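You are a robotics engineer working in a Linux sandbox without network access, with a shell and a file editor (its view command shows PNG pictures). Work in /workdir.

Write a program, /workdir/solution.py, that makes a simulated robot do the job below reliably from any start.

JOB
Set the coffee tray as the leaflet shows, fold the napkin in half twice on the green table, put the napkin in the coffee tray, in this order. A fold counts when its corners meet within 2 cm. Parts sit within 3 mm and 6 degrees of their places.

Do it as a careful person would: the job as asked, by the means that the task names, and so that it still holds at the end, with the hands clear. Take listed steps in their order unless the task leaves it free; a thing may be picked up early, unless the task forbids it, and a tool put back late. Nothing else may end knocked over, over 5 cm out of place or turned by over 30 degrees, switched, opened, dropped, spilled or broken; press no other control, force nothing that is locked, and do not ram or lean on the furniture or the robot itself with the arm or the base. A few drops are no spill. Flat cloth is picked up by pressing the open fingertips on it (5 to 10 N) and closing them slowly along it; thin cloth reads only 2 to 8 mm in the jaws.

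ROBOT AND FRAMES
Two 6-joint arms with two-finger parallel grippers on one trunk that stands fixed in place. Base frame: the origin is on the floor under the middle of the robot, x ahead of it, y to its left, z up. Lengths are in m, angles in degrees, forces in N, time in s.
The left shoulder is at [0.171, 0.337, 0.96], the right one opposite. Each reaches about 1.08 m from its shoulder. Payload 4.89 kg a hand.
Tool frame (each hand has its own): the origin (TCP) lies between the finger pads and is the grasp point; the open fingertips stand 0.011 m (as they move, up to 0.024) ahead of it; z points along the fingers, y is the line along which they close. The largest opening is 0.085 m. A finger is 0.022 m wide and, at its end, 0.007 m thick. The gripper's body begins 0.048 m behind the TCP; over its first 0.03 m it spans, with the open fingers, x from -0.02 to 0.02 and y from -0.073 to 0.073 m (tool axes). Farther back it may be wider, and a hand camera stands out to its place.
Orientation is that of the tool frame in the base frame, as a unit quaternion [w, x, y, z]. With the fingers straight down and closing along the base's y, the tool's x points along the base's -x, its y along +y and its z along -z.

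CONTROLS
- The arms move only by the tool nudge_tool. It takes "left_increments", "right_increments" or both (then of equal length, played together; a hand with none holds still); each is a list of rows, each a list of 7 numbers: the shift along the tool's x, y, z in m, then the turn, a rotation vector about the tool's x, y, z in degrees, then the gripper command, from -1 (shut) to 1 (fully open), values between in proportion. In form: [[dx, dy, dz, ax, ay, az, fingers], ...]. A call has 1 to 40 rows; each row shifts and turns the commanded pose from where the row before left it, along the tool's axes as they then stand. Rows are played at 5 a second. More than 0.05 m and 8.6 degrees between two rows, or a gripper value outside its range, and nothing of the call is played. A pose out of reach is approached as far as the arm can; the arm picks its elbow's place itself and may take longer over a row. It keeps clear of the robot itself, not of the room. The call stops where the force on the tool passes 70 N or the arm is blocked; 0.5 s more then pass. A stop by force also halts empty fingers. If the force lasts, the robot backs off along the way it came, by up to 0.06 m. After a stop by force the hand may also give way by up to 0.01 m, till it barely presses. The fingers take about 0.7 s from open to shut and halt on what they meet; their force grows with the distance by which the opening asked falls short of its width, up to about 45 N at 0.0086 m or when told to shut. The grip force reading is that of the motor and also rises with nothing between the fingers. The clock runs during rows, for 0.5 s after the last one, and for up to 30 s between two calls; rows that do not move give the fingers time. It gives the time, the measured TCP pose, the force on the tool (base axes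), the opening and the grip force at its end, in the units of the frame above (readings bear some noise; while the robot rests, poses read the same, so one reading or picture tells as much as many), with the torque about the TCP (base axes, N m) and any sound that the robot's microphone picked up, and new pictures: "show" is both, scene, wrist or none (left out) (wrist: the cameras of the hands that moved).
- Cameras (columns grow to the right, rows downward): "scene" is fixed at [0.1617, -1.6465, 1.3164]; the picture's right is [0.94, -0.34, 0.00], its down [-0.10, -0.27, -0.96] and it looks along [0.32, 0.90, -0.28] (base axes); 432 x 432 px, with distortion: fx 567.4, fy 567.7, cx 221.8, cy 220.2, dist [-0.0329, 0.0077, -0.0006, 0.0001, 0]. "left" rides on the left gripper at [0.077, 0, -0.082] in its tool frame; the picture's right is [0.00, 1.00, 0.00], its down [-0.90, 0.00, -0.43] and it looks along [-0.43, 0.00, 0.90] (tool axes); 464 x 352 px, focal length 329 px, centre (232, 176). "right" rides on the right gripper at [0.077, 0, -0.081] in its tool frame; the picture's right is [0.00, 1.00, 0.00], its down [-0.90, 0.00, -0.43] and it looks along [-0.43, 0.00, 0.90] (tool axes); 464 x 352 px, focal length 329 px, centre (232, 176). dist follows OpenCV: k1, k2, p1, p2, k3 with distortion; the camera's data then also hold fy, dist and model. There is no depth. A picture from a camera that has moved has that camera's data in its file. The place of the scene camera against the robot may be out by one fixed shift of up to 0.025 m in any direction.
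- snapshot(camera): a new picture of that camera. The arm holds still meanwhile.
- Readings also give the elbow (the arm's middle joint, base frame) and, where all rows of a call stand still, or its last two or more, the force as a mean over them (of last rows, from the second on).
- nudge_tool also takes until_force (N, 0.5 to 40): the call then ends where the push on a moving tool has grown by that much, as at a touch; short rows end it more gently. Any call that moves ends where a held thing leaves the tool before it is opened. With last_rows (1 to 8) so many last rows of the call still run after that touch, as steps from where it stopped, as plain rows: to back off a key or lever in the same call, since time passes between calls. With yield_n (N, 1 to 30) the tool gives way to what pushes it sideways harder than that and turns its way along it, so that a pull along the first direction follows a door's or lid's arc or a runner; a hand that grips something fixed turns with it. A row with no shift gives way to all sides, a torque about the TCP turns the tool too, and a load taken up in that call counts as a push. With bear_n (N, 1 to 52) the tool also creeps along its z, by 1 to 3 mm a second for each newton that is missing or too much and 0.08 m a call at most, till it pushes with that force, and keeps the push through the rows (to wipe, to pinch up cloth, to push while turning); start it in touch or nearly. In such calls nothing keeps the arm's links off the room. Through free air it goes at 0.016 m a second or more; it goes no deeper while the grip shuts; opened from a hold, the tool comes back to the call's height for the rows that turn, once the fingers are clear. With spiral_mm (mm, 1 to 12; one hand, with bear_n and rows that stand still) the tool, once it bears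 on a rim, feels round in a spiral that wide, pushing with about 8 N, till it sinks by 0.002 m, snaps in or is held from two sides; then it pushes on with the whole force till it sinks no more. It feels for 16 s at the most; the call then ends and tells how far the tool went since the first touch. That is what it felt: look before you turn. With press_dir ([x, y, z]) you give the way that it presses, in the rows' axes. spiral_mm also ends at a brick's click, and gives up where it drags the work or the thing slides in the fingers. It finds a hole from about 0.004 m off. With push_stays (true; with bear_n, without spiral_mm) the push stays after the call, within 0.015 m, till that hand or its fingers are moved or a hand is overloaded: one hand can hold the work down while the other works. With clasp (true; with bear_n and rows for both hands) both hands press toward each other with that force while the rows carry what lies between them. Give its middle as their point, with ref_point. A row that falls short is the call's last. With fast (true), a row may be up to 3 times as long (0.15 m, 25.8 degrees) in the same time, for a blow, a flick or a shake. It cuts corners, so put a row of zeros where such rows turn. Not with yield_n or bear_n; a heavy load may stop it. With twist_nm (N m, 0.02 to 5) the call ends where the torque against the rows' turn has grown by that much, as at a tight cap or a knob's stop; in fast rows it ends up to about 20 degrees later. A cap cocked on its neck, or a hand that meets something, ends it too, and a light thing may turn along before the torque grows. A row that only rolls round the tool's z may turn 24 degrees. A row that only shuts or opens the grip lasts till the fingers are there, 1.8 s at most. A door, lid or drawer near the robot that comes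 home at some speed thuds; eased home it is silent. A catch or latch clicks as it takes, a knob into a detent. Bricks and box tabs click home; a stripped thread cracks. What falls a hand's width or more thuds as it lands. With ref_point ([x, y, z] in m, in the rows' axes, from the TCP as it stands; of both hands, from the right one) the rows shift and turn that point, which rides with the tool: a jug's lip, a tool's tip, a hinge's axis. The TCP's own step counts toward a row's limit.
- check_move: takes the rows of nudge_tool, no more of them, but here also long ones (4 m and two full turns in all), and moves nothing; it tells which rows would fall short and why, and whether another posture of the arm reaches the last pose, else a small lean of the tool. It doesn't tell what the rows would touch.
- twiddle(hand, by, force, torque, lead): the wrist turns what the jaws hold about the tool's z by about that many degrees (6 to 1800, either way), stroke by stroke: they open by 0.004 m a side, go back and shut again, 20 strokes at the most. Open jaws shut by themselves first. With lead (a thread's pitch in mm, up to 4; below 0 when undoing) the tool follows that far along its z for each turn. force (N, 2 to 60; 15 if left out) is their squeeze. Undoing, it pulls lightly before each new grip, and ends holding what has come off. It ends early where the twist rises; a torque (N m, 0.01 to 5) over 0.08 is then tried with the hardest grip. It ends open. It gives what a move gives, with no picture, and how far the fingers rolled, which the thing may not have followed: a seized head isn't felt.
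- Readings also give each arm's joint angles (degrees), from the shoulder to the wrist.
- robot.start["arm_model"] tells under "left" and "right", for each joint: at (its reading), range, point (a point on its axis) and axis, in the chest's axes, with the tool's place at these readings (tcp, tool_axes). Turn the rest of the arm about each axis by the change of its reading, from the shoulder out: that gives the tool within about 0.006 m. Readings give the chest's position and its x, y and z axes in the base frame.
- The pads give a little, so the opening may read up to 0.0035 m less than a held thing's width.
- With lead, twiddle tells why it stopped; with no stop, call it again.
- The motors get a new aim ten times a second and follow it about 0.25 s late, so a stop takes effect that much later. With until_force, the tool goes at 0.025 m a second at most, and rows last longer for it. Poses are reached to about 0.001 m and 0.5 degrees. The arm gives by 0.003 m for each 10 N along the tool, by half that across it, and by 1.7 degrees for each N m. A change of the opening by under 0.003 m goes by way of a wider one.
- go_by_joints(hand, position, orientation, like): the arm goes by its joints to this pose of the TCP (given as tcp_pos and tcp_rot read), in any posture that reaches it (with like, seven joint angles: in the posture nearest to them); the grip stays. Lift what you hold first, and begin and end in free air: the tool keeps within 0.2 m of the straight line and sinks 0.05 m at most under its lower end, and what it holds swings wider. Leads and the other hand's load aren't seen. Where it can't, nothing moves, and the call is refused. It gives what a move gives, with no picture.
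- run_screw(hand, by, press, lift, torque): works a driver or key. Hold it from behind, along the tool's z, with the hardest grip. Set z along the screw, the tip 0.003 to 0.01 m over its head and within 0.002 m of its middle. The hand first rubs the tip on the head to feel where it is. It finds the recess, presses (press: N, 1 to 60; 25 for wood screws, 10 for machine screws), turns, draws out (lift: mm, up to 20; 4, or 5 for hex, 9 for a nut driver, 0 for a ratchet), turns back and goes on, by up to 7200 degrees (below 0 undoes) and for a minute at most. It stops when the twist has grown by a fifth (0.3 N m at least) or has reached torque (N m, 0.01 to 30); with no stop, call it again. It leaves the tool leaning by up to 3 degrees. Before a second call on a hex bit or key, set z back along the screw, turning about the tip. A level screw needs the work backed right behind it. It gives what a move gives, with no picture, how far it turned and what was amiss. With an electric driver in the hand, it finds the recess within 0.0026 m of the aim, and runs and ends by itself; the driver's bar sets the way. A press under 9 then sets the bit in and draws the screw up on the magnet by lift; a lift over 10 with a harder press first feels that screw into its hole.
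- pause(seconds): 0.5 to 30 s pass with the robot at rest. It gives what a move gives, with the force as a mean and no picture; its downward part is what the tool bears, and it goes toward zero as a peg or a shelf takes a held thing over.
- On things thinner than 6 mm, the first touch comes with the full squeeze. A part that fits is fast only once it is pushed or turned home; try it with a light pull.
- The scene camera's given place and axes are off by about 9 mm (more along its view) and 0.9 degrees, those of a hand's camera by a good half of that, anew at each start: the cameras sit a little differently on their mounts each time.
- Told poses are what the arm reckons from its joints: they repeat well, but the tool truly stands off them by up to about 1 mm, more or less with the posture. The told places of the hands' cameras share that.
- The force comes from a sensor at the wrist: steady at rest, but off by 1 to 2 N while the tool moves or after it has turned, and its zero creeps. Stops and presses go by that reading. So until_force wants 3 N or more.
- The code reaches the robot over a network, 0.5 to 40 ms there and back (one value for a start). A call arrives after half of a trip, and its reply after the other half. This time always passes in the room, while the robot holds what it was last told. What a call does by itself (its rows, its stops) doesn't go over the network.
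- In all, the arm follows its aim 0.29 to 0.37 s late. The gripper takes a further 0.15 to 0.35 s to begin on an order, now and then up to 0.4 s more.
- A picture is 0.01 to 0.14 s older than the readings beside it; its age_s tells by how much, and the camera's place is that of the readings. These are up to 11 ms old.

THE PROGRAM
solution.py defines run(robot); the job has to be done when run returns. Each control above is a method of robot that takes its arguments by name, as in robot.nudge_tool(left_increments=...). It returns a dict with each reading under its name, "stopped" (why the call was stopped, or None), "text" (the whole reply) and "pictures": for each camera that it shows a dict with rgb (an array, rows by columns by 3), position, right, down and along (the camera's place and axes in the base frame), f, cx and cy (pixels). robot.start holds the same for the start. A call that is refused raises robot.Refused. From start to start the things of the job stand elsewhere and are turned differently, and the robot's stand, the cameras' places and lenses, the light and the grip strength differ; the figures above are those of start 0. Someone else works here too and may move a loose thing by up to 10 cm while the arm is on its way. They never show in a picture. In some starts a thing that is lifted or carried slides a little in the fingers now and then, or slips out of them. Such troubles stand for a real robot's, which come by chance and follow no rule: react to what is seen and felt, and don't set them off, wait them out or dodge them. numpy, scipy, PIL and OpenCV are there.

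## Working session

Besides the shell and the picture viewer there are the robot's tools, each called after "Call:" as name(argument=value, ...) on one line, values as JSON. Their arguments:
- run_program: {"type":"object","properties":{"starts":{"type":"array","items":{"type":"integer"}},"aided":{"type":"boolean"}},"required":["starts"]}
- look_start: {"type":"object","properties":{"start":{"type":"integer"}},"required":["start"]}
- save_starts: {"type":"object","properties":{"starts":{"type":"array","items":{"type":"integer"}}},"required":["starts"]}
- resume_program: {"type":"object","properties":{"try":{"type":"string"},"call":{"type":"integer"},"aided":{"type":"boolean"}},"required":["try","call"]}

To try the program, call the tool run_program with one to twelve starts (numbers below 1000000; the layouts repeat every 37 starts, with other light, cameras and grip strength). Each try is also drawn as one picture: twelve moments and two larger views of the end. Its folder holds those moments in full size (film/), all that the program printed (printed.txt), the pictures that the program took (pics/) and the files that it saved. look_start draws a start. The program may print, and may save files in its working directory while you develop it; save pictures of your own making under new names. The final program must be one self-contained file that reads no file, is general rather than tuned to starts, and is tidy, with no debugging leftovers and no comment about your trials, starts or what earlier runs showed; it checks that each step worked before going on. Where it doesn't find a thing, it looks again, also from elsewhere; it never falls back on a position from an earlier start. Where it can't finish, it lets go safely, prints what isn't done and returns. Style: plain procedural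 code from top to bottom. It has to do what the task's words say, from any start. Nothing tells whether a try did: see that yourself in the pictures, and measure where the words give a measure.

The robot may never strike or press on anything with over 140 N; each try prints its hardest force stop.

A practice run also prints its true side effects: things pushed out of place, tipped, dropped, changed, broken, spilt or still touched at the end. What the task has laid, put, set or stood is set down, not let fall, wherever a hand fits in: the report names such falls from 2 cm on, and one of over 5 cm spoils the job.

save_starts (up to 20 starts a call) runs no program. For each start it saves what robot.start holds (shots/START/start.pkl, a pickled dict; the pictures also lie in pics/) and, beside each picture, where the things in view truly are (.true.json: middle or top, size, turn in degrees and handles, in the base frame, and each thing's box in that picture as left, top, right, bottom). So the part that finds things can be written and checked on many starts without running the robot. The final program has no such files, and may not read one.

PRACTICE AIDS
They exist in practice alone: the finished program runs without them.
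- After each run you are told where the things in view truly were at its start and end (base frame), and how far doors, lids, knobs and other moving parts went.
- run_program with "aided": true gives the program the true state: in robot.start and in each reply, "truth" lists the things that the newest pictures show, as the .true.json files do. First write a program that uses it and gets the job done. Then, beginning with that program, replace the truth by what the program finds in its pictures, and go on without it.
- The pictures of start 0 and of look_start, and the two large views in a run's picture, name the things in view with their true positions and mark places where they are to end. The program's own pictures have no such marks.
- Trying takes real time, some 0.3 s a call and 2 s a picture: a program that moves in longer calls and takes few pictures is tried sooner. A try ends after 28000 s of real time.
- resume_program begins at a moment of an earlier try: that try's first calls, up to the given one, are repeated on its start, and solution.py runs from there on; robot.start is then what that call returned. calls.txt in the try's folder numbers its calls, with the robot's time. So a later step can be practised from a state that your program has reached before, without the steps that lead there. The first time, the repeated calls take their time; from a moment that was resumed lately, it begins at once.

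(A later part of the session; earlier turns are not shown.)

```bash
cd /workdir && cat dev/x_lay.py dev/x_cyc.py dev/x_cloth.py && cat src/z_main.py
```

```text
def _restore(robot):
    src=open('/workdir/dev/resume.txt').read().split(); V=_pk.load(open('/workdir/runs/%s/views.pkl'%src[0],'rb')); n=int(src[1])
    state.update(robot=robot, pose={}, green={}, loose=[], placed=[], grip={hand: OPEN for hand in SIDE}, mount={hand: np.zeros(6) for hand in SIDE})
    for k,d in V.items():
        if k<=n: state.update(d['state'])
    for h in SIDE:
        m=[d['mount'] for k,d in V.items() if d['hand']==h]; state['mount'][h]=m[-1]
    take_reply(robot.start, {}); dbg_begin(robot); D['aided']=True
def watch():
    tgt=in_tray(RECESS+[0,.02],.81); R=downward(-28,48)
    move({'left':way_to('left',tgt-R@(0.36*CAMERA_ALONG+CAMERA_PLACE),R,OPEN)},step=.048,swing=8.4)
def see(tag):
    look('left'); dbg('RES',tag,'#%d'%D['n'],_i(D['nap']-in_tray(RECESS,.746)),_spread(D['nap']),D['top'],'' if D['nap_n']==D['n'] else 'stale')
def to_edge2(corners,y):
    goal = np.array([state["edge"] - OVERHANG + SQUARE / 2, y, CLOTH_Z])
    middle, yaw = corners.mean(0), heading(corners[0] + corners[3] - corners[1] - corners[2]) - 90
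    half=np.array([goal[0]+.03,(middle[1]+y)/2,0])
    slide_cloth(middle,half,yaw-45,90-yaw)
    c=look_at_cloth(half,.32,lambda f:True)
    return bring_to_edge(c,SQUARE,y)
def lay2(square,ends,aside=0.026):
    y=state["tray"][1] + TRAY_HALF[1] + 0.15
    corners = to_edge2(square,y) if ends else bring_to_edge(square, SQUARE, y)
    free = corners[2:, 0].mean() - state["edge"] + SHORT
    park("left")
    clamp_at_edge({"right": (corners[:2, 1].mean() + aside, downward(0, 70) @ turn(EZ, 90))})
    start = pose("right")[0] + pose("right")[1][:, 2] * tip_lead(0)
    def tips(point, yaw, tilt):
        return pinching(point, downward(yaw, tilt) @ turn(EZ, 90))
    quarter = np.radians(np.linspace(5, 90, 16))
    work_cloth({"right": [tips(start + [0.7 * free * (1 - np.cos(angle)), 0, (free + 0.02) * np.sin(angle)],
                               0, 70 - 50 * angle / quarter[-1]) for angle in quarter]})
    work_cloth(shifted(["right"], EZ * 0.11), step=0.025, hold=2)
    def over_recess(before, z, tilt):
        return tips(in_tray(RECESS + [-aside, before - 0.053], z), 90 + state["tray"][2], tilt)
    work_cloth({"right": [over_recess(0.135, TABLE_Z + 0.245, 20)]}, step=0.025, swing=5, hold=3)
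    watch()
    work_cloth({"right": [over_recess(0.135, TRAY_FLOOR_Z + free + 0.025, 20)]}, step=0.02, hold=2); see('hang')
    work_cloth({"right": [over_recess(0.135, TRAY_FLOOR_Z + free + 0.005, 20)]}, step=0.02, hold=2); see('low')
    for part in np.split(np.linspace(0.95, 0, 20),4):
        work_cloth({"right": [over_recess(0.135 * share, TRAY_FLOOR_Z + 0.011 + (free - 0.006) * share, 47 - 27 * share) for share in part]}, hold=1); see('lay')
    rotation = pose("right")[1]
    work_cloth(shifted(["right"], upper_side(rotation) * 0.008, 0.02), False, rows=3)
    release(["right"], 0.02, -rotation[:, 2] * 0.05); see('free')
    park('left'); look_at_tray(); dbg_truth('in tray')
def run(robot):
    _restore(robot)
    try:
        y=max(state["tray"][1] + TRAY_HALF[1] + 0.2, -0.02)
        sq=look_at_cloth(np.array([state['edge']+.14,y]),.32,lambda f:True)
        lay2(sq,*TRIAL)
    except Exception as e:
        import traceback; dbg('RES ERR',repr(e),[l.strip() for l in traceback.format_exc().splitlines() if 'File' in l])
def tru():
    r=state['robot'].snapshot(camera='scene'); D['n']+=1; D['truth']=r.get('truth',[]); _remember()
    if D['nap_n']!=D['n']: look('right')
    t=[t for t in D['truth'] if t['name']=='napkin']
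    return D['nap'].copy(),(t[0] if t else {})
def align(y):
    goal = np.array([state["edge"] - OVERHANG + SQUARE / 2, y, CLOTH_Z])
    for _ in range(4):
        corners = look_at_cloth(goal + EX * 0.02, 0.36, lambda found: abs(cloth_sides(found)[2] - NAPKIN / 2) < 0.04)
        far = corners[2:].mean(0)
        yaw = heading(corners[2] + corners[3] - corners[0] - corners[1])
        middle = far - direction(yaw) * SQUARE / 2
        if abs(middle[0] - goal[0]) < 0.006 and abs(middle[1] - y) < 0.04 and abs(yaw) < 6: return corners
        slide_cloth(middle, goal - EX * 0.001, yaw, -yaw)
    raise RuntimeError('align')
def cycle(y,aside,drag=0.135):
    corners=align(y); c0,_=tru()
    free = corners[2:, 0].mean() - state["edge"] + SHORT
    park("left")
    clamp_at_edge({"right": (corners[:2, 1].mean() + aside, downward(0, 70) @ turn(EZ, 90))})
    start = pose("right")[0] + pose("right")[1][:, 2] * tip_lead(0)
    def tips(point, yaw, tilt):
        return pinching(point, downward(yaw, tilt) @ turn(EZ, 90))
    quarter = np.radians(np.linspace(5, 90, 16))
    work_cloth({"right": [tips(start + [0.7 * free * (1 - np.cos(angle)), 0, (free + 0.02) * np.sin(angle)],
                               0, 70 - 50 * angle / quarter[-1]) for angle in quarter]})
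    work_cloth(shifted(["right"], EZ * 0.05), step=0.025, hold=2)
    def over(before, z, tilt):
        return tips(np.array([state['edge']+.045+before,y+aside,z]), 0, tilt)
    work_cloth({"right": [over(drag, TABLE_Z + free + 0.05, 20)]}, step=0.02, hold=2)
    work_cloth({"right": [over(drag, TABLE_Z + free + 0.005, 20)]}, step=0.02, hold=2)
    S=[tru()[0]]
    for part in np.split(np.linspace(0.95, 0, 20),[10,14]):
        work_cloth({"right": [over(drag * share, TABLE_Z + 0.011 + (free - 0.006) * share, 47 - 27 * share) for share in part]}, hold=1)
        if part[-1]>0: S.append(tru()[0])
    rotation = pose("right")[1]
    work_cloth(shifted(["right"], upper_side(rotation) * 0.008, 0.02), False, rows=3)
    release(["right"], 0.02, -rotation[:, 2] * 0.05)
    c=look_at_cloth(np.array([state['edge']+.1,y]),.32,lambda f:True)
    t=[t for t in D['truth'] if t['name']=='napkin'][0]
    inward=[_i(np.ptp(s[:,1])) for s in [c0]+S+[D['nap']]]
    dbg('RES CYC aside',aside,'#%d'%D['n'],'y-spread',inward,'spread',_spread(D['nap']),'sides',_i(cloth_sides(c)),'z',t['centre'][2],'yaw',round(heading(c[2]+c[3]-c[0]-c[1])))
    yaw=heading(c[2]+c[3]-c[0]-c[1])
    slide_cloth(c.mean(0),np.array([state["edge"] - OVERHANG + SQUARE / 2-.002, y, CLOTH_Z]),yaw,-yaw)
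def run(robot):
    state.update(robot=robot, pose={}, green={}, loose=[], placed=[], grip={hand: OPEN for hand in SIDE}, mount={hand: np.zeros(6) for hand in SIDE})
    take_reply(robot.start, {}); dbg_begin(robot)
    try:
        survey_table()
        c=second_fold(first_fold())
        ends,asides=PLAN[start_id()]
        y=state["tray"][1] + TRAY_HALF[1] + 0.15
        goal = np.array([state["edge"] - OVERHANG + SQUARE / 2-.002, y, CLOTH_Z])
        for k in range(1+ends):
            middle, yaw = c.mean(0), heading(c[0] + c[3] - c[1] - c[2]) - 90
            to=goal+(ends-k)*np.array([.04,.02,0])
            slide_cloth(middle,to,yaw-45,90-yaw)
            if k<ends: c=look_at_cloth(to,.32,lambda f:True)
        for a in asides: cycle(y,a)
    except Exception as e:
        import traceback; dbg('RES ERR',repr(e),[l.strip() for l in traceback.format_exc().splitlines() if 'File' in l])
def run(robot):
    state.update(robot=robot, pose={}, green={}, loose=[], placed=[], grip={hand: OPEN for hand in SIDE}, mount={hand: np.zeros(6) for hand in SIDE})
    take_reply(robot.start, {}); dbg_begin(robot)
    try:
        survey_table()
        lay_in_tray(second_fold(first_fold()))
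        look_at_tray(); dbg_truth('in tray')
    except Exception as e:
        import traceback; dbg('RES ERR',repr(e),[l.strip() for l in traceback.format_exc().splitlines() if 'File' in l])


# ----------------------------------------------------------------- the job

def check_tray():
    """See that every part still stands in its place and that the napkin lies folded within the recess."""
    view = look_at_tray()
    dbg_truth("in tray")  #DBG
    plan = grid(in_tray(RECESS, 0), 0.16, TRAY_TOP_Z, 0.002)
    cloth = plan[cv2.morphologyEx(mosaic([view], "red", plan)[0], cv2.MORPH_OPEN, np.ones((3, 3), np.uint8)) > 0.5]
    dbg("RES final", len(cloth), len(cloth) and (box_around(cloth), outside(cloth, in_tray(RECESS, 0), state["tray"][2], RECESS_HALF).max()))  #DBG
    if len(cloth) < 200 or outside(cloth, in_tray(RECESS, 0), state["tray"][2], RECESS_HALF).max() > 0.01:
        raise RuntimeError("the napkin does not lie within the tray's recess")
    if abs(box_around(cloth)[2] - NAPKIN / 2).max() > 0.035:
        raise RuntimeError("the napkin did not stay folded")
    for kind, place, z in LEAFLET[1:]:
        foot, clear = locate(view, kind, in_tray(place, z), 0.008)
        dbg("RES final", kind, round(clear, 2), _mm(foot - in_tray(place, z)))  #DBG
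        if clear < 0.35 or norm(foot - in_tray(place, z)) > 0.005:
            raise RuntimeError(f"the {kind} was not seen in its place at the end")


def stand_down():
    """Lower whatever is held until it rests, let go and draw the hands back."""
    holding = [hand for hand in SIDE if opening(hand) > state["grip"][hand] + 0.001]
    if holding:
        drop = min(pose(hand)[0][2] for hand in holding) - TABLE_Z - 0.02
        try_move(shifted(holding, -EZ * max(drop, 0)), step=0.01, until_force=5)
    for hand in SIDE:
        if pose(hand)[0][2] < TRAVEL_Z - 0.002:
            try_move(shifted([hand], 0, min(OPEN, opening(hand) + 0.016)), rows=3, hold=2)
            try_move(shifted([hand], -0.07 * pose(hand)[1][:, 2]), step=0.012)


def run(robot):
    state.update(robot=robot, pose={}, green={}, loose=[], placed=[], grip={hand: OPEN for hand in SIDE},
                 mount={hand: np.zeros(6) for hand in SIDE})
    take_reply(robot.start, {})
    dbg_begin(robot)  #DBG
    to_do = ["set the coffee tray", "fold the napkin twice", "lay the napkin in the tray"]
    try:
        survey_table()
        set_tray()
        to_do.pop(0)
        square = second_fold(first_fold())
        to_do.pop(0)
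        lay_in_tray(square)
        check_tray()
        print("Done: the tray is set and the folded napkin lies in it.")
    except Exception as trouble:
        print(f"Stopped because {trouble}. Not done: {', '.join(to_do)}.")
        dbg("RES ERR", trouble)  #DBG
        stand_down()
    for hand in SIDE:
        try_move({hand: way_to(hand, rest_place(hand), downward(), OPEN)}, step=0.048, swing=8.4)
```

```bash
cd /workdir && cat src/a_core.py dev/dbg.py
```

```text
"""Set the coffee tray, fold the napkin twice and lay it in the tray.

Everything is found with the hand cameras, which are first calibrated on the napkin's checks. The right hand sets the
parts in the leaflet's order; the left hand passes it those that are out of its reach. Both hands fold the napkin, and
the right hand lays it in the tray's recess. `run`, at the end of this file, lists the steps.

Lengths are in metres and angles in degrees, in the robot's base frame.
"""
from itertools import product

import cv2
import numpy as np
from scipy.optimize import least_squares
from scipy.spatial.transform import Rotation

EX, EY, EZ = np.eye(3)
RING = np.array([(np.cos(angle), np.sin(angle), 0) for angle in np.radians(np.arange(0, 360, 5))])

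# The robot. REACH is the longest span from shoulder to wrist that is asked of an arm.
SIDE = {"left": 1, "right": -1}
OTHER = {"left": "right", "right": "left"}
SHOULDER = {hand: np.array([0.06, 0.42 * side, 0.96]) for hand, side in SIDE.items()}
WRIST_LENGTH = 0.242
OPEN = 0.085
REACH = 0.80
CAMERA_PLACE = np.array([0.077, 0.0, -0.082])
CAMERA_ALONG = np.array([-0.43, 0.0, 0.903])
TILTS = {"right": (0, 7, 14, 21), "left": (0, 7, 14, 21, 28, 35, 42)}

# Heights over the floor.
TABLE_Z = 0.74
CLOTH_Z = 0.7412
TRAY_FLOOR_Z = 0.746
TRAY_TOP_Z = 0.758
TRAVEL_Z = 0.89

# The tray in its own frame.
TRAY_HALF = np.array([0.138, 0.143])
RECESS = np.array([0.031, -0.031])
RECESS_HALF = np.array([0.098, 0.103])
POCKET_RADIUS = 0.025

# The leaflet's steps: the part, its place in the tray and the height of its foot there.
LEAFLET = [
    ("sugar pot", (0.075, 0.108), TRAY_FLOOR_Z),
    ("lid", (0.075, 0.108), TRAY_FLOOR_Z + 0.039),
    ("carafe", (-0.015, 0.108), TRAY_FLOOR_Z),
    ("beaker", (-0.103, 0.0947), TRAY_FLOOR_Z),
    ("beaker", (-0.103, 0.0), TRAY_FLOOR_Z),
    ("beaker", (-0.103, -0.0947), TRAY_FLOOR_Z),
]

# Each part: its colour, its height and the radius of its top; the width and height of the hold, and how far
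# the fingertips reach past it; the opening at which the fingertips bear on its top.
PARTS = {
    "sugar pot": dict(colour="clay", height=0.0455, mouth=0.024, width=0.048, hold=0.034, past=0.012, press=0.036),
    "lid": dict(colour="clay", height=0.030, mouth=0.008, width=0.017, hold=0.024, past=0.006, press=0.0),
    "carafe": dict(colour="blue", height=0.0855, mouth=0.0175, width=0.048, hold=0.037, past=0.010, press=0.022),
    "beaker": dict(colour="white", height=0.0555, mouth=0.024, width=0.048, hold=0.038, past=0.015, press=0.036),
}
PART_RADIUS = 0.0245
CARAFE_OUTLINE = [(0.0, 0.024), (0.045, 0.024), (0.072, 0.0155), (0.0855, 0.0175)]

# How clearly a part must show in a picture, from 0 to 1, to count as found.
CLEAR = 0.62

# The napkin's side, spread and folded twice; the opening from which it is pinched up; how far it is slid over the
# table's edge to be taken there, and how far short of that edge the fingertips close.
NAPKIN = 0.303
SQUARE = 0.145
PINCH = 0.046
OVERHANG = 0.025
SHORT = 0.004

# The robot's newest readings and what has been found and done so far; filled by `run`.
state = {}


# ---------------------------------------------------------------- geometry

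def norm(vector, axis=None):
    return np.linalg.norm(vector, axis=axis)


def unit(vectors):
    return vectors / np.maximum(norm(vectors, -1)[..., None], 1e-9)


def turn(axis, degrees):
    return Rotation.from_rotvec(np.radians(degrees) * np.asarray(axis, float)).as_matrix()


def heading(vector):
    return np.degrees(np.arctan2(vector[1], vector[0]))


def direction(degrees):
    return turn(EZ, degrees)[:, 0]


def at_height(point, z):
    return np.array([point[0], point[1], z])


def downward(yaw=0.0, tilt=0.0):
    """Fingers down, leaning toward the heading `yaw`; the camera sits behind them."""
    return turn(EZ, yaw) @ turn(EY, 180 - tilt)


def tip_lead(opening):
    """How far the fingertips stand ahead of the TCP."""
    return float(np.interp(opening, [0.02, 0.04, 0.06, OPEN], [0.024, 0.0222, 0.0187, 0.011]))


def tips_at(point, rotation, width):
    """The TCP's place when the lowest edge of the fingertips is at this point."""
    return point - rotation[:, 2] * tip_lead(width) + 0.011 * rotation[:, 0] * np.clip(20 * rotation[2, 0], -1, 1)


def from_shoulder(hand, point):
    return heading(np.asarray(point)[:2] - SHOULDER[hand][:2])


def arm_heading(hand, position, rotation):
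    """Where the arm's first joint points in a pose."""
    wrist = position - WRIST_LENGTH * rotation[:, 2] - SHOULDER[hand]
    return heading(wrist) + SIDE[hand] * np.degrees(np.arcsin(0.134 / max(norm(wrist[:2]), 0.135)))


def stretch(hand, position, rotation):
    """The span from shoulder to wrist that a pose asks of the arm."""
    outward = direction(arm_heading(hand, position, rotation))
    link = unit(np.cross(rotation[:, 2], np.cross(EZ, outward)))
    joint = position - WRIST_LENGTH * rotation[:, 2] - 0.1 * link - SHOULDER[hand]
    return np.hypot(joint @ outward, joint[2])


def yaw_of(hand, position, rotation):
    """The hand's heading in a pose, counted within the half turn that the wrist has to either side."""
    middle = arm_heading(hand, position, rotation)
    return middle + (heading(rotation[:, 2] * abs(rotation[2, 0]) - rotation[:, 0]) - middle + 180) % 360 - 180


def in_tray(place, z, tray=None):
    x, y, yaw = state["tray"] if tray is None else tray
    return np.array([x, y, 0]) + turn(EZ, yaw) @ at_height(place, z)


def outside(points, middle, yaw, half):
    """How far points lie outside a turned rectangle; below zero inside it."""
    return (abs((points[..., :2] - middle[:2]) @ turn(EZ, yaw)[:2, :2]) - half).max(-1)


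def off_tray(points):
    return outside(points, state["tray"], state["tray"][2], TRAY_HALF)


def on_ground(points):
    """The feet of parts that would stand at these points: on the table, on the tray or in the next place to fill."""
    in_recess = outside(points, in_tray(RECESS, 0), state["tray"][2], RECESS_HALF) < -0.015
    z = np.where(in_recess, TRAY_FLOOR_Z, np.where(off_tray(points) < 0, TRAY_TOP_Z, TABLE_Z))
    for _, place, level in LEAFLET[len(state["placed"]):][:1]:
        z = np.where(norm((points - in_tray(place, 0))[..., :2], -1) < 0.006, level, z)
    return np.concatenate([points[..., :2], z[..., None]], -1)


# ------------------------------------------------------------------ motion

def pose(hand):
    return state["pose"][hand]


def opening(hand):
    return state["reply"][hand + "_gripper_width"]


def take_reply(reply, asked):
    """Keep the newest readings and an estimate of each hand's commanded pose."""
    state["reply"] = reply
    for hand in SIDE:
        position = np.array(reply[hand + "_tcp_pos"], float)
        rotation = Rotation.from_quat(np.roll(reply[hand + "_tcp_rot"], -1)).as_matrix()
        if hand in asked and not reply["stopped"]:
            shift = position - asked[hand][0]
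            twist = Rotation.from_matrix(asked[hand][1].T @ rotation).as_rotvec()
            if norm(shift) < 0.0015 and norm(twist) < 0.012:
                position = asked[hand][0] + 0.35 * shift
                rotation = asked[hand][1] @ Rotation.from_rotvec(0.35 * twist).as_matrix()
        state["pose"][hand] = position, rotation


def play(paths, **options):
    """Run each hand through its list of (position, rotation, opening); tell why it stopped, if it did."""
    length = len(next(iter(paths.values())))
    for first in range(0, length, 38):
        rows, asked = {}, {}
        for hand, path in paths.items():
            position, rotation = pose(hand)
            rows[hand + "_increments"] = []
            for goal, aim, width in path[first:first + 38]:
                rows[hand + "_increments"].append([
                    *(rotation.T @ (goal - position)).tolist(),
                    *Rotation.from_matrix(rotation.T @ aim).as_rotvec(degrees=True).tolist(),
                    float(np.clip(2 * width / OPEN - 1, -1, 1))])
                position, rotation = goal, aim
            asked[hand] = position, rotation
            state["grip"][hand] = width
        take_reply(state["robot"].nudge_tool(**rows, **options), asked)
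        dbg_call(asked, options)  #DBG
        if state["reply"]["stopped"]:
            return state["reply"]["stopped"]
        if not options and any(norm(pose(hand)[0] - asked[hand][0]) > 0.015 for hand in paths):
            return "out of reach"
    return None


def line(start, end, count):
    """`count` even steps from one (position, rotation, opening) to another."""
    twist = Rotation.from_matrix(start[1].T @ end[1]).as_rotvec()
    return [(start[0] + (end[0] - start[0]) * t, start[1] @ Rotation.from_rotvec(twist * t).as_matrix(),
             start[2] + (end[2] - start[2]) * t) for t in np.arange(1, count + 1) / count]


def route(stops, step=0.04, swing=7.5, rows=1, hold=0):
    """Paths for the hands through their lists of stops; None keeps what the stop before had."""
    paths = {hand: [] for hand in stops}
    last = {hand: (*pose(hand), state["grip"][hand]) for hand in stops}
    for goals in zip(*stops.values()):
        goals = {hand: tuple(old if new is None else np.asarray(new, float) for old, new in zip(last[hand], goal))
                 for hand, goal in zip(stops, goals)}
        count = rows
        for hand, goal in goals.items():
            angle = np.degrees(Rotation.from_matrix(last[hand][1].T @ goal[1]).magnitude())
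            count = max(count, int(np.ceil(max(norm(goal[0] - last[hand][0]) / step, angle / swing))))
        for hand in stops:
            paths[hand] += line(last[hand], goals[hand], count)
        last = goals
    return {hand: path + path[-1:] * hold for hand, path in paths.items()}


def try_move(stops, step=0.04, swing=7.5, rows=1, hold=0, **options):
    return play(route(stops, step, swing, rows, hold), **options)


def move(stops, **options):
    stopped = try_move(stops, **options)
    if stopped:
        raise RuntimeError("a move was cut short: " + stopped)


def way_to(hand, position, rotation, width=None, over=TRAVEL_Z):
    """Stops that lead up over the things on the table, across and down, turning the wrist through its middle."""
    start = pose(hand)[0]
    first, last = (at_height(point, max(over, point[2])) for point in (start, position))
    yaws = yaw_of(hand, *pose(hand)), yaw_of(hand, position, rotation)
    stops = [(first, None, None)] if start[2] < over - 0.002 else []
    if abs(yaws[0] - yaws[1]) > 150:
        stops.append(((first + last) / 2, downward(np.mean(yaws), 10), width))
    stops.append((last, rotation, width))
    if position[2] < over - 0.002:
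        stops.append((position, None, None))
    return stops


def rest_place(hand):
    return np.array([0.5, 0.62 * SIDE[hand], 1.0])


def park(hand):
    if norm(pose(hand)[0] - rest_place(hand)) > 0.02:
        move({hand: way_to(hand, rest_place(hand), downward(), OPEN)}, step=0.048, swing=8.4)


# ---- development aids
import pickle as _pk, time as _time
np.set_printoptions(precision=4,suppress=True,linewidth=220)
_LOG=open('log.txt','w'); D={'n':0,'truth':[],'views':{}}
_KIND={'coffee beaker':'beaker','sugar pot':'sugar pot','sugar pot lid':'lid','milk carafe':'carafe'}
def dbg(*a): print(*a,file=_LOG,flush=True)
def dbg_begin(robot): D['truth']=robot.start.get('truth',[]); D['aided']='truth' in robot.start; _remember()
def _remember():
    for t in D['truth']:
        if t['name']=='napkin': D['nap']=np.array(t['own_corners']); D['top']=t['top_z']; D['nap_n']=D['n']
        if t['name']=='coffee tray' and 'centre' in t: D['tray']=t
def dbg_call(asked,options):
    D['n']+=1; r=state['reply']
    for h in asked: dbg('  #%d %.1f'%(D['n'],r['time']),h,asked[h][0],'->',r[h+'_tcp_pos'],r[h+'_ft_force'],r[h+'_gripper_width'],r[h+'_grasp_force'],options or '')
    if r['stopped']: dbg('  stopped',r['stopped'][:110])
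def dbg_picture(hand,reply):
    D['n']+=1; D['truth']=reply.get('truth',[]); _remember()
    D['views'][D['n']]=dict(hand=hand,pose=pose(hand),width=opening(hand),mount=state['mount'][hand].copy(),truth=D['truth'],
        state={k:_pk.loads(_pk.dumps(state[k])) for k in ('tray','edge','napkin','loose','placed') if k in state})
    _pk.dump(D['views'],open('views.pkl','wb')); dbg('  #%d picture'%D['n'],hand)
def _near(p,kind=None):
    c=[t for t in D['truth'] if t['name'] in _KIND and kind in(None,_KIND[t['name']])]
    return min(c,key=lambda t:norm(np.array(t['centre'])-p)) if c else None
def _mm(v): return np.round(np.asarray(v)*1000,1).tolist()
def dbg_parts(parts):
    dbg('RES parts',[(p['kind'],p['foot'][:2].round(3).tolist()) for p in parts])
def dbg_found(hand,part,fit,plan):
    t=_near(part['foot'],part['kind']); D['kind']=part['kind']
    dbg('RES found',hand,part['kind'],part['foot'][:2],'fit %.2f'%fit,'plan',np.round(plan,3),'err',t and _mm((part['foot']-t['centre'])[:2]))
def dbg_held(hand,tag,goal=None,new=True):
    if not D['aided']: return
    if new: look(hand)
    p,R=pose(hand); t=_near(p,D['kind'])
    dbg('RES   ',tag,'#%d'%D['n'],'w',opening(hand),t and (_mm(R.T@(t['centre']-p)),t['tilt']),'' if goal is None or not t else _mm((t['centre']-goal)[:2]))
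def dbg_seated(view,kind,foot):
    t=_near(foot,kind); dbg('RES end',kind,t and (t['centre'],t['tilt'],t['foot_top_z']),D.get('tray',{}).get('centre'),D.get('tray',{}).get('yaw'))

def _spread(c): return round(norm(c[:,None]-c[None],2).max()*1000)
def dbg_cloth(c):
    fresh=D.get('nap_n',-9)>=D['n']-1; o=np.array([state['edge'],0,.74])
    dbg('RES cloth #%d'%D['n'],None if c is None else (_i((c-o)[:,:2]),_i(cloth_sides(c))),
        'true',(((D['nap']-o)*1000).round().astype(int).tolist(),_spread(D['nap']),D['top']) if fresh else None)
def dbg_truth(tag):
    if not D['aided']: return
    if tag!='in tray':
        r=state['robot'].snapshot(camera='scene'); D['n']+=1; D['truth']=r.get('truth',[]); _remember()
    dbg('RES',tag,'#%d'%D['n'],((D['nap']-in_tray(RECESS,.746))*1000).round().astype(int).tolist(),_spread(D['nap']),D['top'],'' if D['nap_n']==D['n'] else 'stale')
def _i(a): return np.nan_to_num(np.asarray(a)*1000,nan=999).round().astype(int).tolist()
def dbg_rel(tag,o):
    r=state['robot'].snapshot(camera='scene'); D['n']+=1; D['truth']=r.get('truth',[]); _remember()
    dbg('RES',tag,_i(D['nap']-o),'' if D['nap_n']==D['n'] else 'stale')
IDS={(0.5523, -0.246): 0, (0.6572, -0.385): 1, (0.6265, -0.2343): 2, (0.6815, -0.3575): 3, (0.6448, -0.2356): 4, (0.6336, -0.2666): 5, (0.542, -0.1447): 6, (0.6158, -0.2359): 7, (0.5828, -0.1663): 8, (0.5876, -0.194): 9, (0.6609, -0.2656): 10, (0.6454, -0.1944): 11, (0.6752, -0.2921): 12, (0.645, -0.2354): 13, (0.5842, -0.2042): 14, (0.5387, -0.1545): 15, (0.588, -0.332): 16, (0.5441, -0.133): 17, (0.5315, -0.1784): 18, (0.5646, -0.2626): 19, (0.5353, -0.1655): 20, (0.5381, -0.1537): 21, (0.6937, -0.31): 22, (0.63, -0.2148): 23, (0.5972, -0.2542): 24, (0.6322, -0.3187): 25, (0.6168, -0.294): 26, (0.537, -0.1611): 27, (0.531,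 -0.1809): 28, (0.5317, -0.1767): 29, (0.5322, -0.1769): 30, (0.5543, -0.0863): 31, (0.6037, -0.2195): 32, (0.652, -0.1646): 33, (0.6828, -0.2748): 34, (0.6146, -0.1618): 35, (0.6028, -0.176): 36}
def start_id(): 
    p=np.array(state['robot'].start['right_tcp_pos'][:2]); return IDS[min(IDS,key=lambda k:norm(np.array(k)-p))]
def dbg_side(): dbg_truth('low')
```

```bash
cd /workdir && cat src/b_vision.py src/c_survey.py
```

```text
# ------------------------------------------------------------------ vision

def make_view(hand, picture):
    """A picture with its camera, its colours relative to the table's green and the fingers masked out."""
    rgb = picture["rgb"].astype(np.float32)
    logs = np.log(cv2.GaussianBlur(rgb, (0, 0), 0.6) + 4)
    tint = np.dstack([logs[..., 0] - logs[..., 1], logs[..., 2] - logs[..., 1], logs[..., 1]])
    few = tint[::4, ::4].reshape(-1, 3)
    few = few[(few[:, 0] < -0.08) & (few[:, 0] > -0.45) & (few[:, 1] < -0.02) & (few[:, 2] > 3.8)]
    if len(few) > 300 or hand not in state["green"]:
        state["green"][hand] = np.median(few, 0) if len(few) else np.array([-0.18, -0.15, 4.85])
    view = dict(hand=hand, rgb=rgb, tint=(tint - state["green"][hand]).astype(np.float32), f=picture["f"],
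                centre=np.array([picture["cx"], picture["cy"]]), told_eye=np.array(picture["position"]),
                told_axes=np.column_stack([picture["right"], picture["down"], picture["along"]]))
    view = mounted(view, state["mount"][hand])
    position, rotation = pose(hand)
    width = opening(hand)
    hidden = np.zeros(rgb.shape[:2], np.uint8)
    for side in (1, -1):
        finger = [(x * half, side * y, z) for x in (1, -1) for half, y, z in (
            (0.011, width / 2 - 0.001, tip_lead(width)), (0.011, width / 2 + 0.009, tip_lead(width)),
            (0.014, width / 2 + 0.022, tip_lead(width) - 0.04), (0.02, 0.07, -0.05), (0.011, width / 2 - 0.001, -0.04))]
        outline = cv2.convexHull(to_pixels(view, position + finger @ rotation.T).astype(np.int32))
        cv2.fillConvexPoly(hidden, outline, 1)
    view["free"] = 1 - cv2.dilate(hidden, np.ones((7, 7), np.uint8)).astype(np.float32)
    return view


def look(hand):
    reply = state["robot"].snapshot(camera=hand)
    dbg_picture(hand, reply)  #DBG
    return make_view(hand, reply["pictures"][hand])


def mounted(view, mount):
    """The view with its camera shifted and turned on its mount."""
    return dict(view, eye=view["told_eye"] + view["told_axes"] @ mount[:3],
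                axes=view["told_axes"] @ Rotation.from_rotvec(mount[3:]).as_matrix())


def to_pixels(view, points):
    local = (np.asarray(points, float) - view["eye"]) @ view["axes"]
    return local[..., :2] / np.maximum(local[..., 2:], 0.01) * view["f"] + view["centre"]


def to_plane(view, pixels, z):
    flat = (np.asarray(pixels, float) - view["centre"]) / view["f"]
    rays = np.concatenate([flat, np.ones_like(flat[..., :1])], -1) @ view["axes"].T
    return view["eye"] + rays * (z - view["eye"][2]) / np.minimum(rays[..., 2:], -0.01)


def sample(view, image, points):
    """The image's values at a two-dimensional array of points in the room; zero outside the picture."""
    pixels = to_pixels(view, points).astype(np.float32)
    return cv2.remap(image, pixels[..., 0], pixels[..., 1], cv2.INTER_LINEAR)


def grid(centre, half, z, cell):
    steps = np.arange(-half, half + cell / 2, cell)
    x, y = np.meshgrid(centre[0] + steps, centre[1] + steps, indexing="ij")
    return np.dstack([x, y, np.full_like(x, z)])


def ramp(values, low, high):
    return np.clip((values - low) / (high - low), 0, 1)


def colour(view, name):
    """How much each pixel has of a colour, from 0 to 1."""
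    red, blue, light = np.moveaxis(view["tint"], 2, 0)
    if name == "green":
        share = ramp(red, 0.16, 0.06) * ramp(abs(blue), 0.2, 0.1)
    elif name == "white":
        share = ramp(red, 0.06, 0.16) * ramp(red, 0.42, 0.32) * ramp(abs(blue - 0.12), 0.2, 0.12)
        share *= ramp(light, -2.0, -1.6)
    elif name == "clay":
        share = ramp(red + 0.4 * blue, 0.40, 0.56) * ramp(blue, 0.06, -0.02)
    elif name == "blue":
        share = ramp(blue - 0.3 * red, 0.16, 0.32)
    elif name == "wood":
        share = ramp(red, 0.2, 0.35) * ramp(blue, -0.03, -0.13)
    else:
        share = ramp(red, 0.72, 0.88) * ramp(blue, -0.08, 0.0)
    return (share * view["free"]).astype(np.float32)


def edge_shifts(view, image, points, normals, reach):
    """How far along each normal the image falls most steeply, by how much, and whether that is in view.

    In an image of several channels any change counts as a fall.
    """
    steps = np.linspace(-reach, reach, 25)
    across = points[:, None] + normals[:, None] * steps[:, None]
    fall = -np.diff(sample(view, image, across), axis=1)
    fall = norm(fall, 2) if fall.ndim == 3 else np.maximum(fall, 0)
    fall = cv2.GaussianBlur(fall, (7, 1), 1.2)
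    peak = np.maximum(fall - 0.7 * fall.max(1, keepdims=True), 0)
    peak *= abs(np.arange(24) - fall.argmax(1)[:, None]) <= 4
    shifts = peak @ (steps[1:] + steps[:-1]) / 2 / (peak.sum(1) + 1e-9)
    return shifts, fall.max(1), sample(view, view["free"], across).min(1) > 0.9


def robust_fit(rows, values, weights, scale):
    """Least squares that lets go of values which disagree by much more than `scale`."""
    trust = weights
    for widen in (6, 3, 1.5, 1, 1):
        weighted = rows.T * trust
        fit = np.linalg.solve(weighted @ rows + 0.05 * np.eye(len(weighted)), weighted @ values)
        trust = weights / (1 + ((values - rows @ fit) / (scale * widen)) ** 2) ** 2
    return fit


def calibrate(views, centre):
    """Find how the camera sits on its mount: the napkin's pattern must agree between the views."""
    plan = grid(centre, 0.15, CLOTH_Z, 0.001)
    mount = np.zeros(6)
    for reach in (14, 6, 3):
        placed = [mounted(view, mount) for view in views]
        flats = [sample(view, view["tint"][..., 0] * view["free"], plan) for view in placed]
        pairs = []
        for i in range(len(views)):
            for j in range(min(i, 1) if reach > 10 else i):
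                here, there = [], []
                for row in range(35, 270, 25):
                    for column in range(35, 270, 25):
                        patch = flats[i][row - 20:row + 21, column - 20:column + 21]
                        if patch.std() < 0.1 or patch.min() < 0.08:
                            continue
                        window = flats[j][row - 20 - reach:row + 21 + reach, column - 20 - reach:column + 21 + reach]
                        match = cv2.matchTemplate(window, patch, cv2.TM_CCOEFF_NORMED)
                        a, b = np.unravel_index(match.argmax(), match.shape)
                        if match[a, b] < 0.93 or min(a, b) == 0 or max(a, b) == 2 * reach:
                            continue
                        shift = [k - reach + 0.5 * (m[0] - m[2]) / (m[0] - 2 * m[1] + m[2])
                                 for k, m in ((a, match[a - 1:a + 2, b]), (b, match[a, b - 1:b + 2]))]
                        here.append(plan[row, column])
                        there.append(plan[row, column] + at_height(shift, 0) * 0.001)
                if here:
                    pairs.append((i, j, to_pixels(placed[i], here), to_pixels(placed[j], there)))

        def misfit(trial):
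            tried = [mounted(view, trial) for view in views]
            gaps = [(to_plane(tried[i], a, CLOTH_Z) - to_plane(tried[j], b, CLOTH_Z))[:, :2].ravel() * 1000
                    for i, j, a, b in pairs]
            return np.concatenate(gaps + [trial * [100, 100, 100, 50, 50, 50]])

        result = least_squares(misfit, mount, loss="cauchy", f_scale=1.5 if reach > 10 else 0.5, x_scale=0.001)
        mount = result.x
    dbg("calibrated", len(result.fun), np.median(abs(result.fun)), mount[:3] * 1000, np.degrees(mount[3:]))  #DBG
    return mount if len(result.fun) > 150 and np.median(abs(result.fun)) < 0.5 else None


def rim_strength(view, kind, feet):
    """For each of some feet, how well the picture's edges run along the rims of a part that stands there."""
    height, radius = PARTS[kind]["height"], PARTS[kind]["mouth"]
    rims = [(height, radius), (0.007, PART_RADIUS) if kind == "lid" else (height, radius - 0.003)]
    points = feet[:, None] + np.concatenate([EZ * z + size * RING for z, size in rims])
    image = np.log(cv2.GaussianBlur(view["rgb"], (0, 0), 0.8) + 12)
    reach = np.tile(RING, (2, 1)) * (0.0004 + norm(feet.mean(0) - view["eye"]) / view["f"])
    across, along = (norm(sample(view, image, points + step) - sample(view, image, points - step), 2)
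                     for step in (reach, np.cross(EZ, reach)))
    seen = np.minimum(sample(view, view["free"], points + reach), sample(view, view["free"], points - reach)) > 0.99
    strength = np.tanh(np.maximum(across - along, 0) / 0.25) * seen
    facing = np.tile(RING, (2, 1)) @ direction(heading(view["eye"] - feet.mean(0))) > 0.7
    return np.sqrt(strength.sum(1) / (seen.sum(1) + 30) * strength[:, facing].mean(1))


def top_colour(view, kind, feet):
    """For each of some feet, how much of a part's colour lies where its top would be."""
    part = PARTS[kind]
    radii = {"lid": [0.018], "beaker": [0.022, 0.014]}.get(kind, [part["mouth"] - 0.002])
    ring = EZ * (0.01 if kind == "lid" else part["height"]) + np.concatenate([size * RING[::4] for size in radii])
    share = cv2.dilate(colour(view, part["colour"]), np.ones((3, 3), np.uint8))
    return np.concatenate([sample(view, share, some[:, None] + ring).mean(1)
                           for some in np.array_split(feet, len(feet) // 20000 + 1)])


def locate(view, kind, near, half):
    """Find an upright part about a place by its rims; give its foot and how clear it is."""
    for half, cell in ((half, 0.0015), (0.0015, 0.0003)):
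        feet = grid(near, half, near[2], cell).reshape(-1, 3)
        clear = rim_strength(view, kind, feet) * np.sqrt(top_colour(view, kind, feet))
        near = feet[clear.argmax()]
    return near, clear.max() * (1.25 if kind == "lid" else 1)


def is_hollow(view, top):
    """Whether a round clay top at this place is dark inside, as the open pot is and the lid is not."""
    inside = top + np.array([0.011, 0.014, 0.017])[:, None, None] * RING
    return np.percentile(sample(view, view["tint"][..., 2], inside), 25) < -0.75


def find_parts(view, kinds):
    """The parts that stand upright in a view, best first, as (clearness, kind, foot)."""
    feet = on_ground(grid(to_plane(view, view["centre"], TABLE_Z), 0.33, TABLE_Z, 0.003).reshape(-1, 3))
    feet = feet[(feet[:, 0] > state["edge"]) & (feet[:, 0] < state["edge"] + 0.55)]
    found = []
    for kind in set(kinds):
        share = top_colour(view, kind, feet)
        likely = feet[np.argsort(-share)[:min(4000, (share > 0.6).sum())]]
        strength = rim_strength(view, kind, likely) if len(likely) else []
        for _ in range(8):
            if max(strength, default=0) < 0.15:
                break
            foot, clear = locate(view, kind, likely[strength.argmax()], 0.003)
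            strength[norm((likely - foot)[:, :2], 1) < 0.03] = 0
            top = foot + EZ * (0.008 if kind == "lid" else 0.045)
            likeness = PARTS[kind]["colour"] != "clay" or is_hollow(view, top) == (kind == "sugar pot")
            if clear > 0.45 and likeness and not is_placed(foot):
                found.append((clear, kind, foot))
    return distinct(found)


def is_placed(foot):
    return any(norm((foot - in_tray(place, z))[:2]) < 0.03 and foot[2] < z + 0.03 for _, place, z in state["placed"])


def distinct(found):
    kept = []
    for clear, kind, foot in sorted(found, key=lambda entry: -entry[0]):
        if all(norm((foot - other)[:2]) > 0.04 for _, _, other in kept):
            kept.append((clear, kind, foot))
    return kept


def mosaic(views, name, plan):
    """The share of a colour at each point of a plan, over the views that see the point, and how many do."""
    seen = sum(sample(view, view["free"], plan) for view in views)
    return sum(sample(view, colour(view, name), plan) for view in views) / np.maximum(seen, 0.5), seen


def fallen_spots(views, kind, tops):
    """Places that show a patch of a part's colour which no known part accounts for, the likeliest first."""
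    plan = grid([state["edge"], 0.0], 0.9, TABLE_Z + 0.03, 0.004)
    share = mosaic(views, PARTS[kind]["colour"], plan)[0]
    patch = cv2.GaussianBlur(share, (0, 0), 2.5) - 0.7 * cv2.blur(share, (30, 30))
    patch[abs(plan[..., 0] - state["edge"] - 0.2) > 0.2] = 0
    patch[norm(plan[..., None, :2] - tops[:, :2], 3).min(2) < 0.04] = 0
    peaks = (patch > 0.45) & (patch == cv2.dilate(patch, np.ones((21, 21), np.uint8)))
    return plan[peaks][np.argsort(-patch[peaks])]


def outline_fit(view, kind, middles, axes, reach):
    """For each of some poses, how well the outline of a part in that pose bounds the part's colour."""
    height = PARTS[kind]["height"]
    heights, radii = np.transpose(CARAFE_OUTLINE if kind == "carafe" else [(0, 0.024), (height, 0.024)])
    middles, axes = middles[:, None], axes[:, None]
    toward = unit(view["eye"] - middles)
    across = unit(np.cross(axes, toward))
    facing = (axes * toward).sum(2, keepdims=True)
    levels = np.linspace(0.08, 0.92, 7)[:, None] * height
    cos, sin = RING[2:36:4, :1], RING[2:36:4, 1:2]
    points, normals = [], []
    for side, radius in ((1, radii[-1]), (-1, radii[0])):
        points.append(middles + axes * (levels - height / 2) + side * across * np.interp(levels, heights, radii))
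        normals.append(np.repeat(side * across, len(levels), 1))
        outward = side * np.sign(facing) * np.cross(axes, across)
        points.append(middles + side * axes * height / 2 + radius * (cos * across + sin * outward))
        normals.append(unit(cos * across * abs(facing) + sin * side * np.cross(toward, across)))
    points, normals = np.concatenate(points, 1), np.concatenate(normals, 1)
    image = np.dstack([view["tint"], colour(view, PARTS[kind]["colour"])])
    inner, outer = (sample(view, image, points + side * reach * normals) for side in (-1, 1))
    edge = inner[..., 3] * (np.tanh(norm((inner - outer)[..., :3], 2) / 0.3) + 1 - outer[..., 3]) / 2
    return edge.mean(1) * sample(view, image, (points + middles) / 2)[..., 3].mean(1)


def mouth_vote(view, kind, middle, axis):
    """How much a view speaks for this axis pointing to a part's mouth, which is darker inside than at its rim."""
    toward = unit(view["eye"] - middle)
    across = unit(np.cross(axis, toward))
    ring = (RING[:, :1] * across + RING[:, 1:2] * np.cross(across, axis))[abs(RING[:, 0]) > 0.6]
    end = middle + np.sign(axis @ toward) * axis * PARTS[kind]["height"] / 2
    light = sample(view, view["tint"][..., 2], end + np.arange(0.012, 0.0255, 0.001)[:, None, None] * ring)
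    darker = np.median(light[8:].max(0) - light[:7].min(0))
    return (axis @ toward) ** 3 * (darker - (0.2 if kind == "beaker" else 0.5))


def fit_fallen(views, kind, near):
    """Find a part that lies or leans about a place; give its middle, its axis and how clear it is."""
    random = np.random.default_rng(0)
    axes = unit(random.normal(size=(20000, 3)) * [1, 1, 0])
    axes[::2] = unit(axes[::2] + EZ * random.uniform(0, 3, (10000, 1)))
    middles = near + random.normal(0, 0.012, axes.shape)
    middles[:, 2] = TABLE_Z + 0.003 + PART_RADIUS * norm(axes[:, :2], 1) + PARTS[kind]["height"] / 2 * axes[:, 2]
    for spread in 0.78 ** np.arange(10):
        clear = np.mean([outline_fit(view, kind, middles, axes, max(0.003 * spread, 0.0012)) for view in views], 0)
        best = np.tile(np.argsort(-clear)[:150], 20)
        middle, axis = middles[best[0]], axes[best[0]]
        middles = middles[best] + random.normal(0, 0.004 * spread, (len(best), 3))
        axes = unit(axes[best] + random.normal(0, 0.2 * spread, (len(best), 3)))
    if kind != "carafe" and axis[2] < 0.5 and sum(mouth_vote(view, kind, middle, axis) for view in views) < 0:
        axis = -axis
    return middle, unit(at_height(axis, 0)) if abs(axis[2]) < 0.2 else axis, clear.max()


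def largest_patch(mask):
    count, labels, sizes, _ = cv2.connectedComponentsWithStats(mask.astype(np.uint8))
    return labels == 1 + sizes[1:, cv2.CC_STAT_AREA].argmax() if count > 1 else labels > 0


def box_around(points):
    """Middle, turn (within 45 degrees of straight) and sides of the smallest box round some points."""
    middle, sides, angle = cv2.minAreaRect(points[:, :2].astype(np.float32))
    quarters = round(angle / 90)
    return np.array(middle), angle - 90 * quarters, np.roll(sides, quarters)


def find_tray(views):
    """The tray's place and turn, or None."""
    plan = grid([0.9, -0.25], 0.5, TRAY_TOP_Z, 0.004)
    wood = cv2.morphologyEx(mosaic(views, "wood", plan)[0], cv2.MORPH_OPEN, np.ones((3, 3), np.uint8))
    points = plan[largest_patch(wood > 0.5)]
    if len(points) < 1500:
        return None
    middle, yaw, sides = box_around(points)
    return np.array([*middle, yaw]) if abs(sides - 2 * TRAY_HALF).max() < 0.03 else None


def fit_tray(views, tray, first_reach=0.008):
    """Draw the tray's rim and pockets onto the pictures; give its pose and the share of the rim that fits."""
    along = np.linspace(-0.92, 0.92, 40)[:, None]
    sides = [(normal * TRAY_HALF + along * normal[::-1] * TRAY_HALF, np.tile(normal, (40, 1)))
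             for normal in np.array([[1.0, 0], [-1, 0], [0, 1], [0, -1]])]
    ring = RING[::2, :2]
    pockets = [(place + POCKET_RADIUS * ring, ring) for _, place, z in LEAFLET if z == TRAY_FLOOR_Z]
    places, outward = (np.pad(np.concatenate(part), ((0, 0), (0, 1))) for part in zip(*sides, *pockets))
    on_rim = np.arange(len(places)) < 160
    for reach in (first_reach, first_reach / 2, 0.004, 0.003):
        rows, values, weights, counted = [], [], [], []
        for view in views:
            arms, normals = places @ turn(EZ, tray[2]).T, outward @ turn(EZ, tray[2]).T
            points = arms + at_height(tray, TRAY_TOP_Z)
            points[on_rim & (((view["eye"] - points) * normals).sum(1) > 0), 2] = TABLE_Z
            shifts, fall, seen = edge_shifts(view, view["rgb"], points, normals, reach)
            if reach > 0.004:
                shifts, fall, seen = edge_shifts(view, colour(view, "wood"), points, normals, reach)
                fall = fall * 30 * on_rim
            rows.append(np.column_stack([normals[:, :2], np.cross(arms, normals)[:, 2] / 0.14]))
            values.append(shifts)
            weights.append(seen * ramp(fall, 0.6, 2.0))
            counted.append(seen & on_rim)
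        rows, values, weights, counted = (np.concatenate(part) for part in (rows, values, weights, counted))
        step = robust_fit(rows, values, weights, max(reach / 5, 0.0006))
        tray = tray + step * [1, 1, np.degrees(1 / 0.14)]
    good = counted & (weights > 0.5) & (abs(values - rows @ step) < 0.0015)
    return tray, good.sum() / max(counted.sum(), 60)


def find_table_edge(views, near_y):
    """Where the green table begins in x, about this y, or None."""
    xs = np.arange(0.4, 0.95, 0.002)
    plan = np.dstack(np.broadcast_arrays(xs[None], near_y + np.linspace(-0.2, 0.2, 41)[:, None], TABLE_Z))
    green, seen = mosaic(views, "green", plan)
    rises = (green[:, 6:] > 0.8) & (green[:, :-6] < 0.2) & (seen[:, :-6] > 0.5) & (np.cumsum(green, 1)[:, :-6] < 2)
    if rises.any(1).sum() < 8:
        return None
    points = plan[:, 0].copy()
    points[:, 0] = np.median(xs[rises.argmax(1)][rises.any(1)]) + 0.004
    fits = [edge_shifts(view, view["rgb"], points, np.tile(EX, (41, 1)), 0.008) for view in views]
    return points[0, 0] + np.median(np.concatenate([shifts[seen] for shifts, _, seen in fits]))


# ------------------------------------------------------------------ survey

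def look_at(hand, target, distance, yaw=0.0, tilt=-10.0):
    """Look at a point from this distance, leaning the hand further out where the arm needs it."""
    for lean in np.arange(tilt, 40, 5.0):
        rotation = downward(yaw, lean)
        position = target - rotation @ (distance * CAMERA_ALONG + CAMERA_PLACE)
        position[2] = max(position[2], TRAVEL_Z)
        if stretch(hand, position, rotation) < REACH - 0.01:
            break
    while stretch(hand, position, rotation) > REACH - 0.01:
        position = position - 0.01 * direction(from_shoulder(hand, position))
    move({hand: way_to(hand, position, rotation, OPEN)}, step=0.048, swing=8.4, hold=1)
    return look(hand)


def cloth_mask(views, plan):
    """Where a plan shows the checked cloth."""
    cell = plan[1, 0, 0] - plan[0, 0, 0]
    red, seen = mosaic(views, "red", plan)
    bare = mosaic(views, "green", plan)[0] + mosaic(views, "wood", plan)[0]
    near = cv2.dilate((red > 0.5).astype(np.uint8), np.ones((2 * int(0.021 / cell) + 1,) * 2, np.uint8))
    mask = (near > 0) & (bare < 0.5) & (seen > 0.5)
    return largest_patch(cv2.morphologyEx(mask.astype(np.uint8), cv2.MORPH_OPEN, np.ones((3, 3), np.uint8)))


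def napkin_box(views):
    """Middle, turn and sides of the napkin, or None."""
    plan = grid([0.85, 0.0], 0.5, CLOTH_Z, 0.003)
    points = plan[cloth_mask(views, plan)]
    return box_around(points) if len(points) > 1000 else None


def survey_table():
    """Find the tray, the napkin and the table's edge, and calibrate both cameras over the napkin."""
    park("left")
    views = []
    for count, (x, y) in enumerate([(0.8, -0.3), (0.8, 0.0), (0.95, -0.15), (0.8, -0.55), (0.8, 0.2), (0.65, -0.15)]):
        views.append(look_at("right", np.array([x, y, TABLE_Z]), 0.5, tilt=-5))
        tray, box = find_tray(views), napkin_box(views)
        if count and tray is not None and box is not None and min(box[2]) > NAPKIN - 0.02:
            break
    else:
        raise RuntimeError("the tray and the spread napkin were not both found")
    middle = at_height(box[0], CLOTH_Z)
    for hand in ("right", "left"):
        park(OTHER[hand])
        seen = []
        for shift in (0.0, 0.04, -0.04):
            for yaw, tilt, distance, aside in ((0, -10, 0.36, 0), (-60, -10, 0.3, 0), (0, -20, 0.24, 0.05),
                                               (60, -10, 0.3, 0), (90, -10, 0.3, 0), (0, 0, 0.3, -0.1)):
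                target = middle + [shift - 0.05, SIDE[hand] * (0.02 - aside), 0]
                seen.append(look_at(hand, target, distance, SIDE[hand] * yaw, tilt))
            mount = calibrate(seen[-6:], middle)
            if mount is not None:
                break
        else:
            raise RuntimeError(f"the {hand} camera could not be calibrated")
        state["mount"][hand] = mount
    views = [mounted(view, state["mount"][view["hand"]]) for view in views + seen]
    state["tray"] = fit_tray(views[:2], tray, 0.02)[0]
    state["napkin"] = napkin_box(views)
    state["edge"] = find_table_edge(views, middle[1])
    dbg("survey", state["tray"], state["napkin"], state["edge"])  #DBG
    if state["edge"] is None:
        raise RuntimeError("the table's edge was not found")


def survey_parts():
    """Look over the table until all parts that are not yet in the tray are found; stand up those that have fallen."""
    wanted = [kind for kind, _, _ in LEAFLET[len(state["placed"]):]]
    left_of_napkin = state["napkin"][0][1] + NAPKIN / 2
    found, views = [], []
    spots = [("left", 0.2, 0.12, 0), ("left", 0.2, 0.36, 0), ("left", 0.36, 0.25, 0), ("left", 0.12, 0.25, 30),
             ("left", 0.2, -0.1, -30), ("left", 0.25, 0.55, 0), ("right", 0.2, -0.2, 0), ("right", 0.2, -0.45, 0)]
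    for hand, ahead, aside, yaw in spots:
        park(OTHER[hand])
        views.append(look_at(hand, np.array([state["edge"] + ahead, left_of_napkin + aside, TABLE_Z]), 0.42, yaw, -5))
        found += find_parts(views[-1], wanted)
        state["loose"], missing = [], list(wanted)
        for clear, kind, foot in distinct(found):
            if clear > CLEAR and kind in missing:
                state["loose"].append(dict(kind=kind, foot=foot))
                missing.remove(kind)
        if len(views) > 1 and not missing:
            break
    dbg_parts(state["loose"])  #DBG
    for kind in missing:
        part = dict(kind=kind)
        if recover_fallen(part, views):
            state["loose"].append(part)


def is_known(foot, but=None):
    return any(norm((foot - part["foot"])[:2]) < 0.02 for part in state["loose"] if part is not but)


def find_again(hand, part, spot):
    """Look for a part that has slipped out of the fingers or been moved; failing that, forget where all parts were."""
    views = []
    for yaw in (0, 45):
        views.append(look_at(hand, at_height(spot, TABLE_Z), 0.36, SIDE[hand] * -yaw))
        for clear, _, foot in find_parts(views[-1], [part["kind"]]):
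            if clear > CLEAR and not is_known(foot, part):
                dbg("RES found again", part["kind"], clear, foot)  #DBG
                part["foot"] = foot
                return
    if not recover_fallen(part, views):
        state["loose"] = []
```

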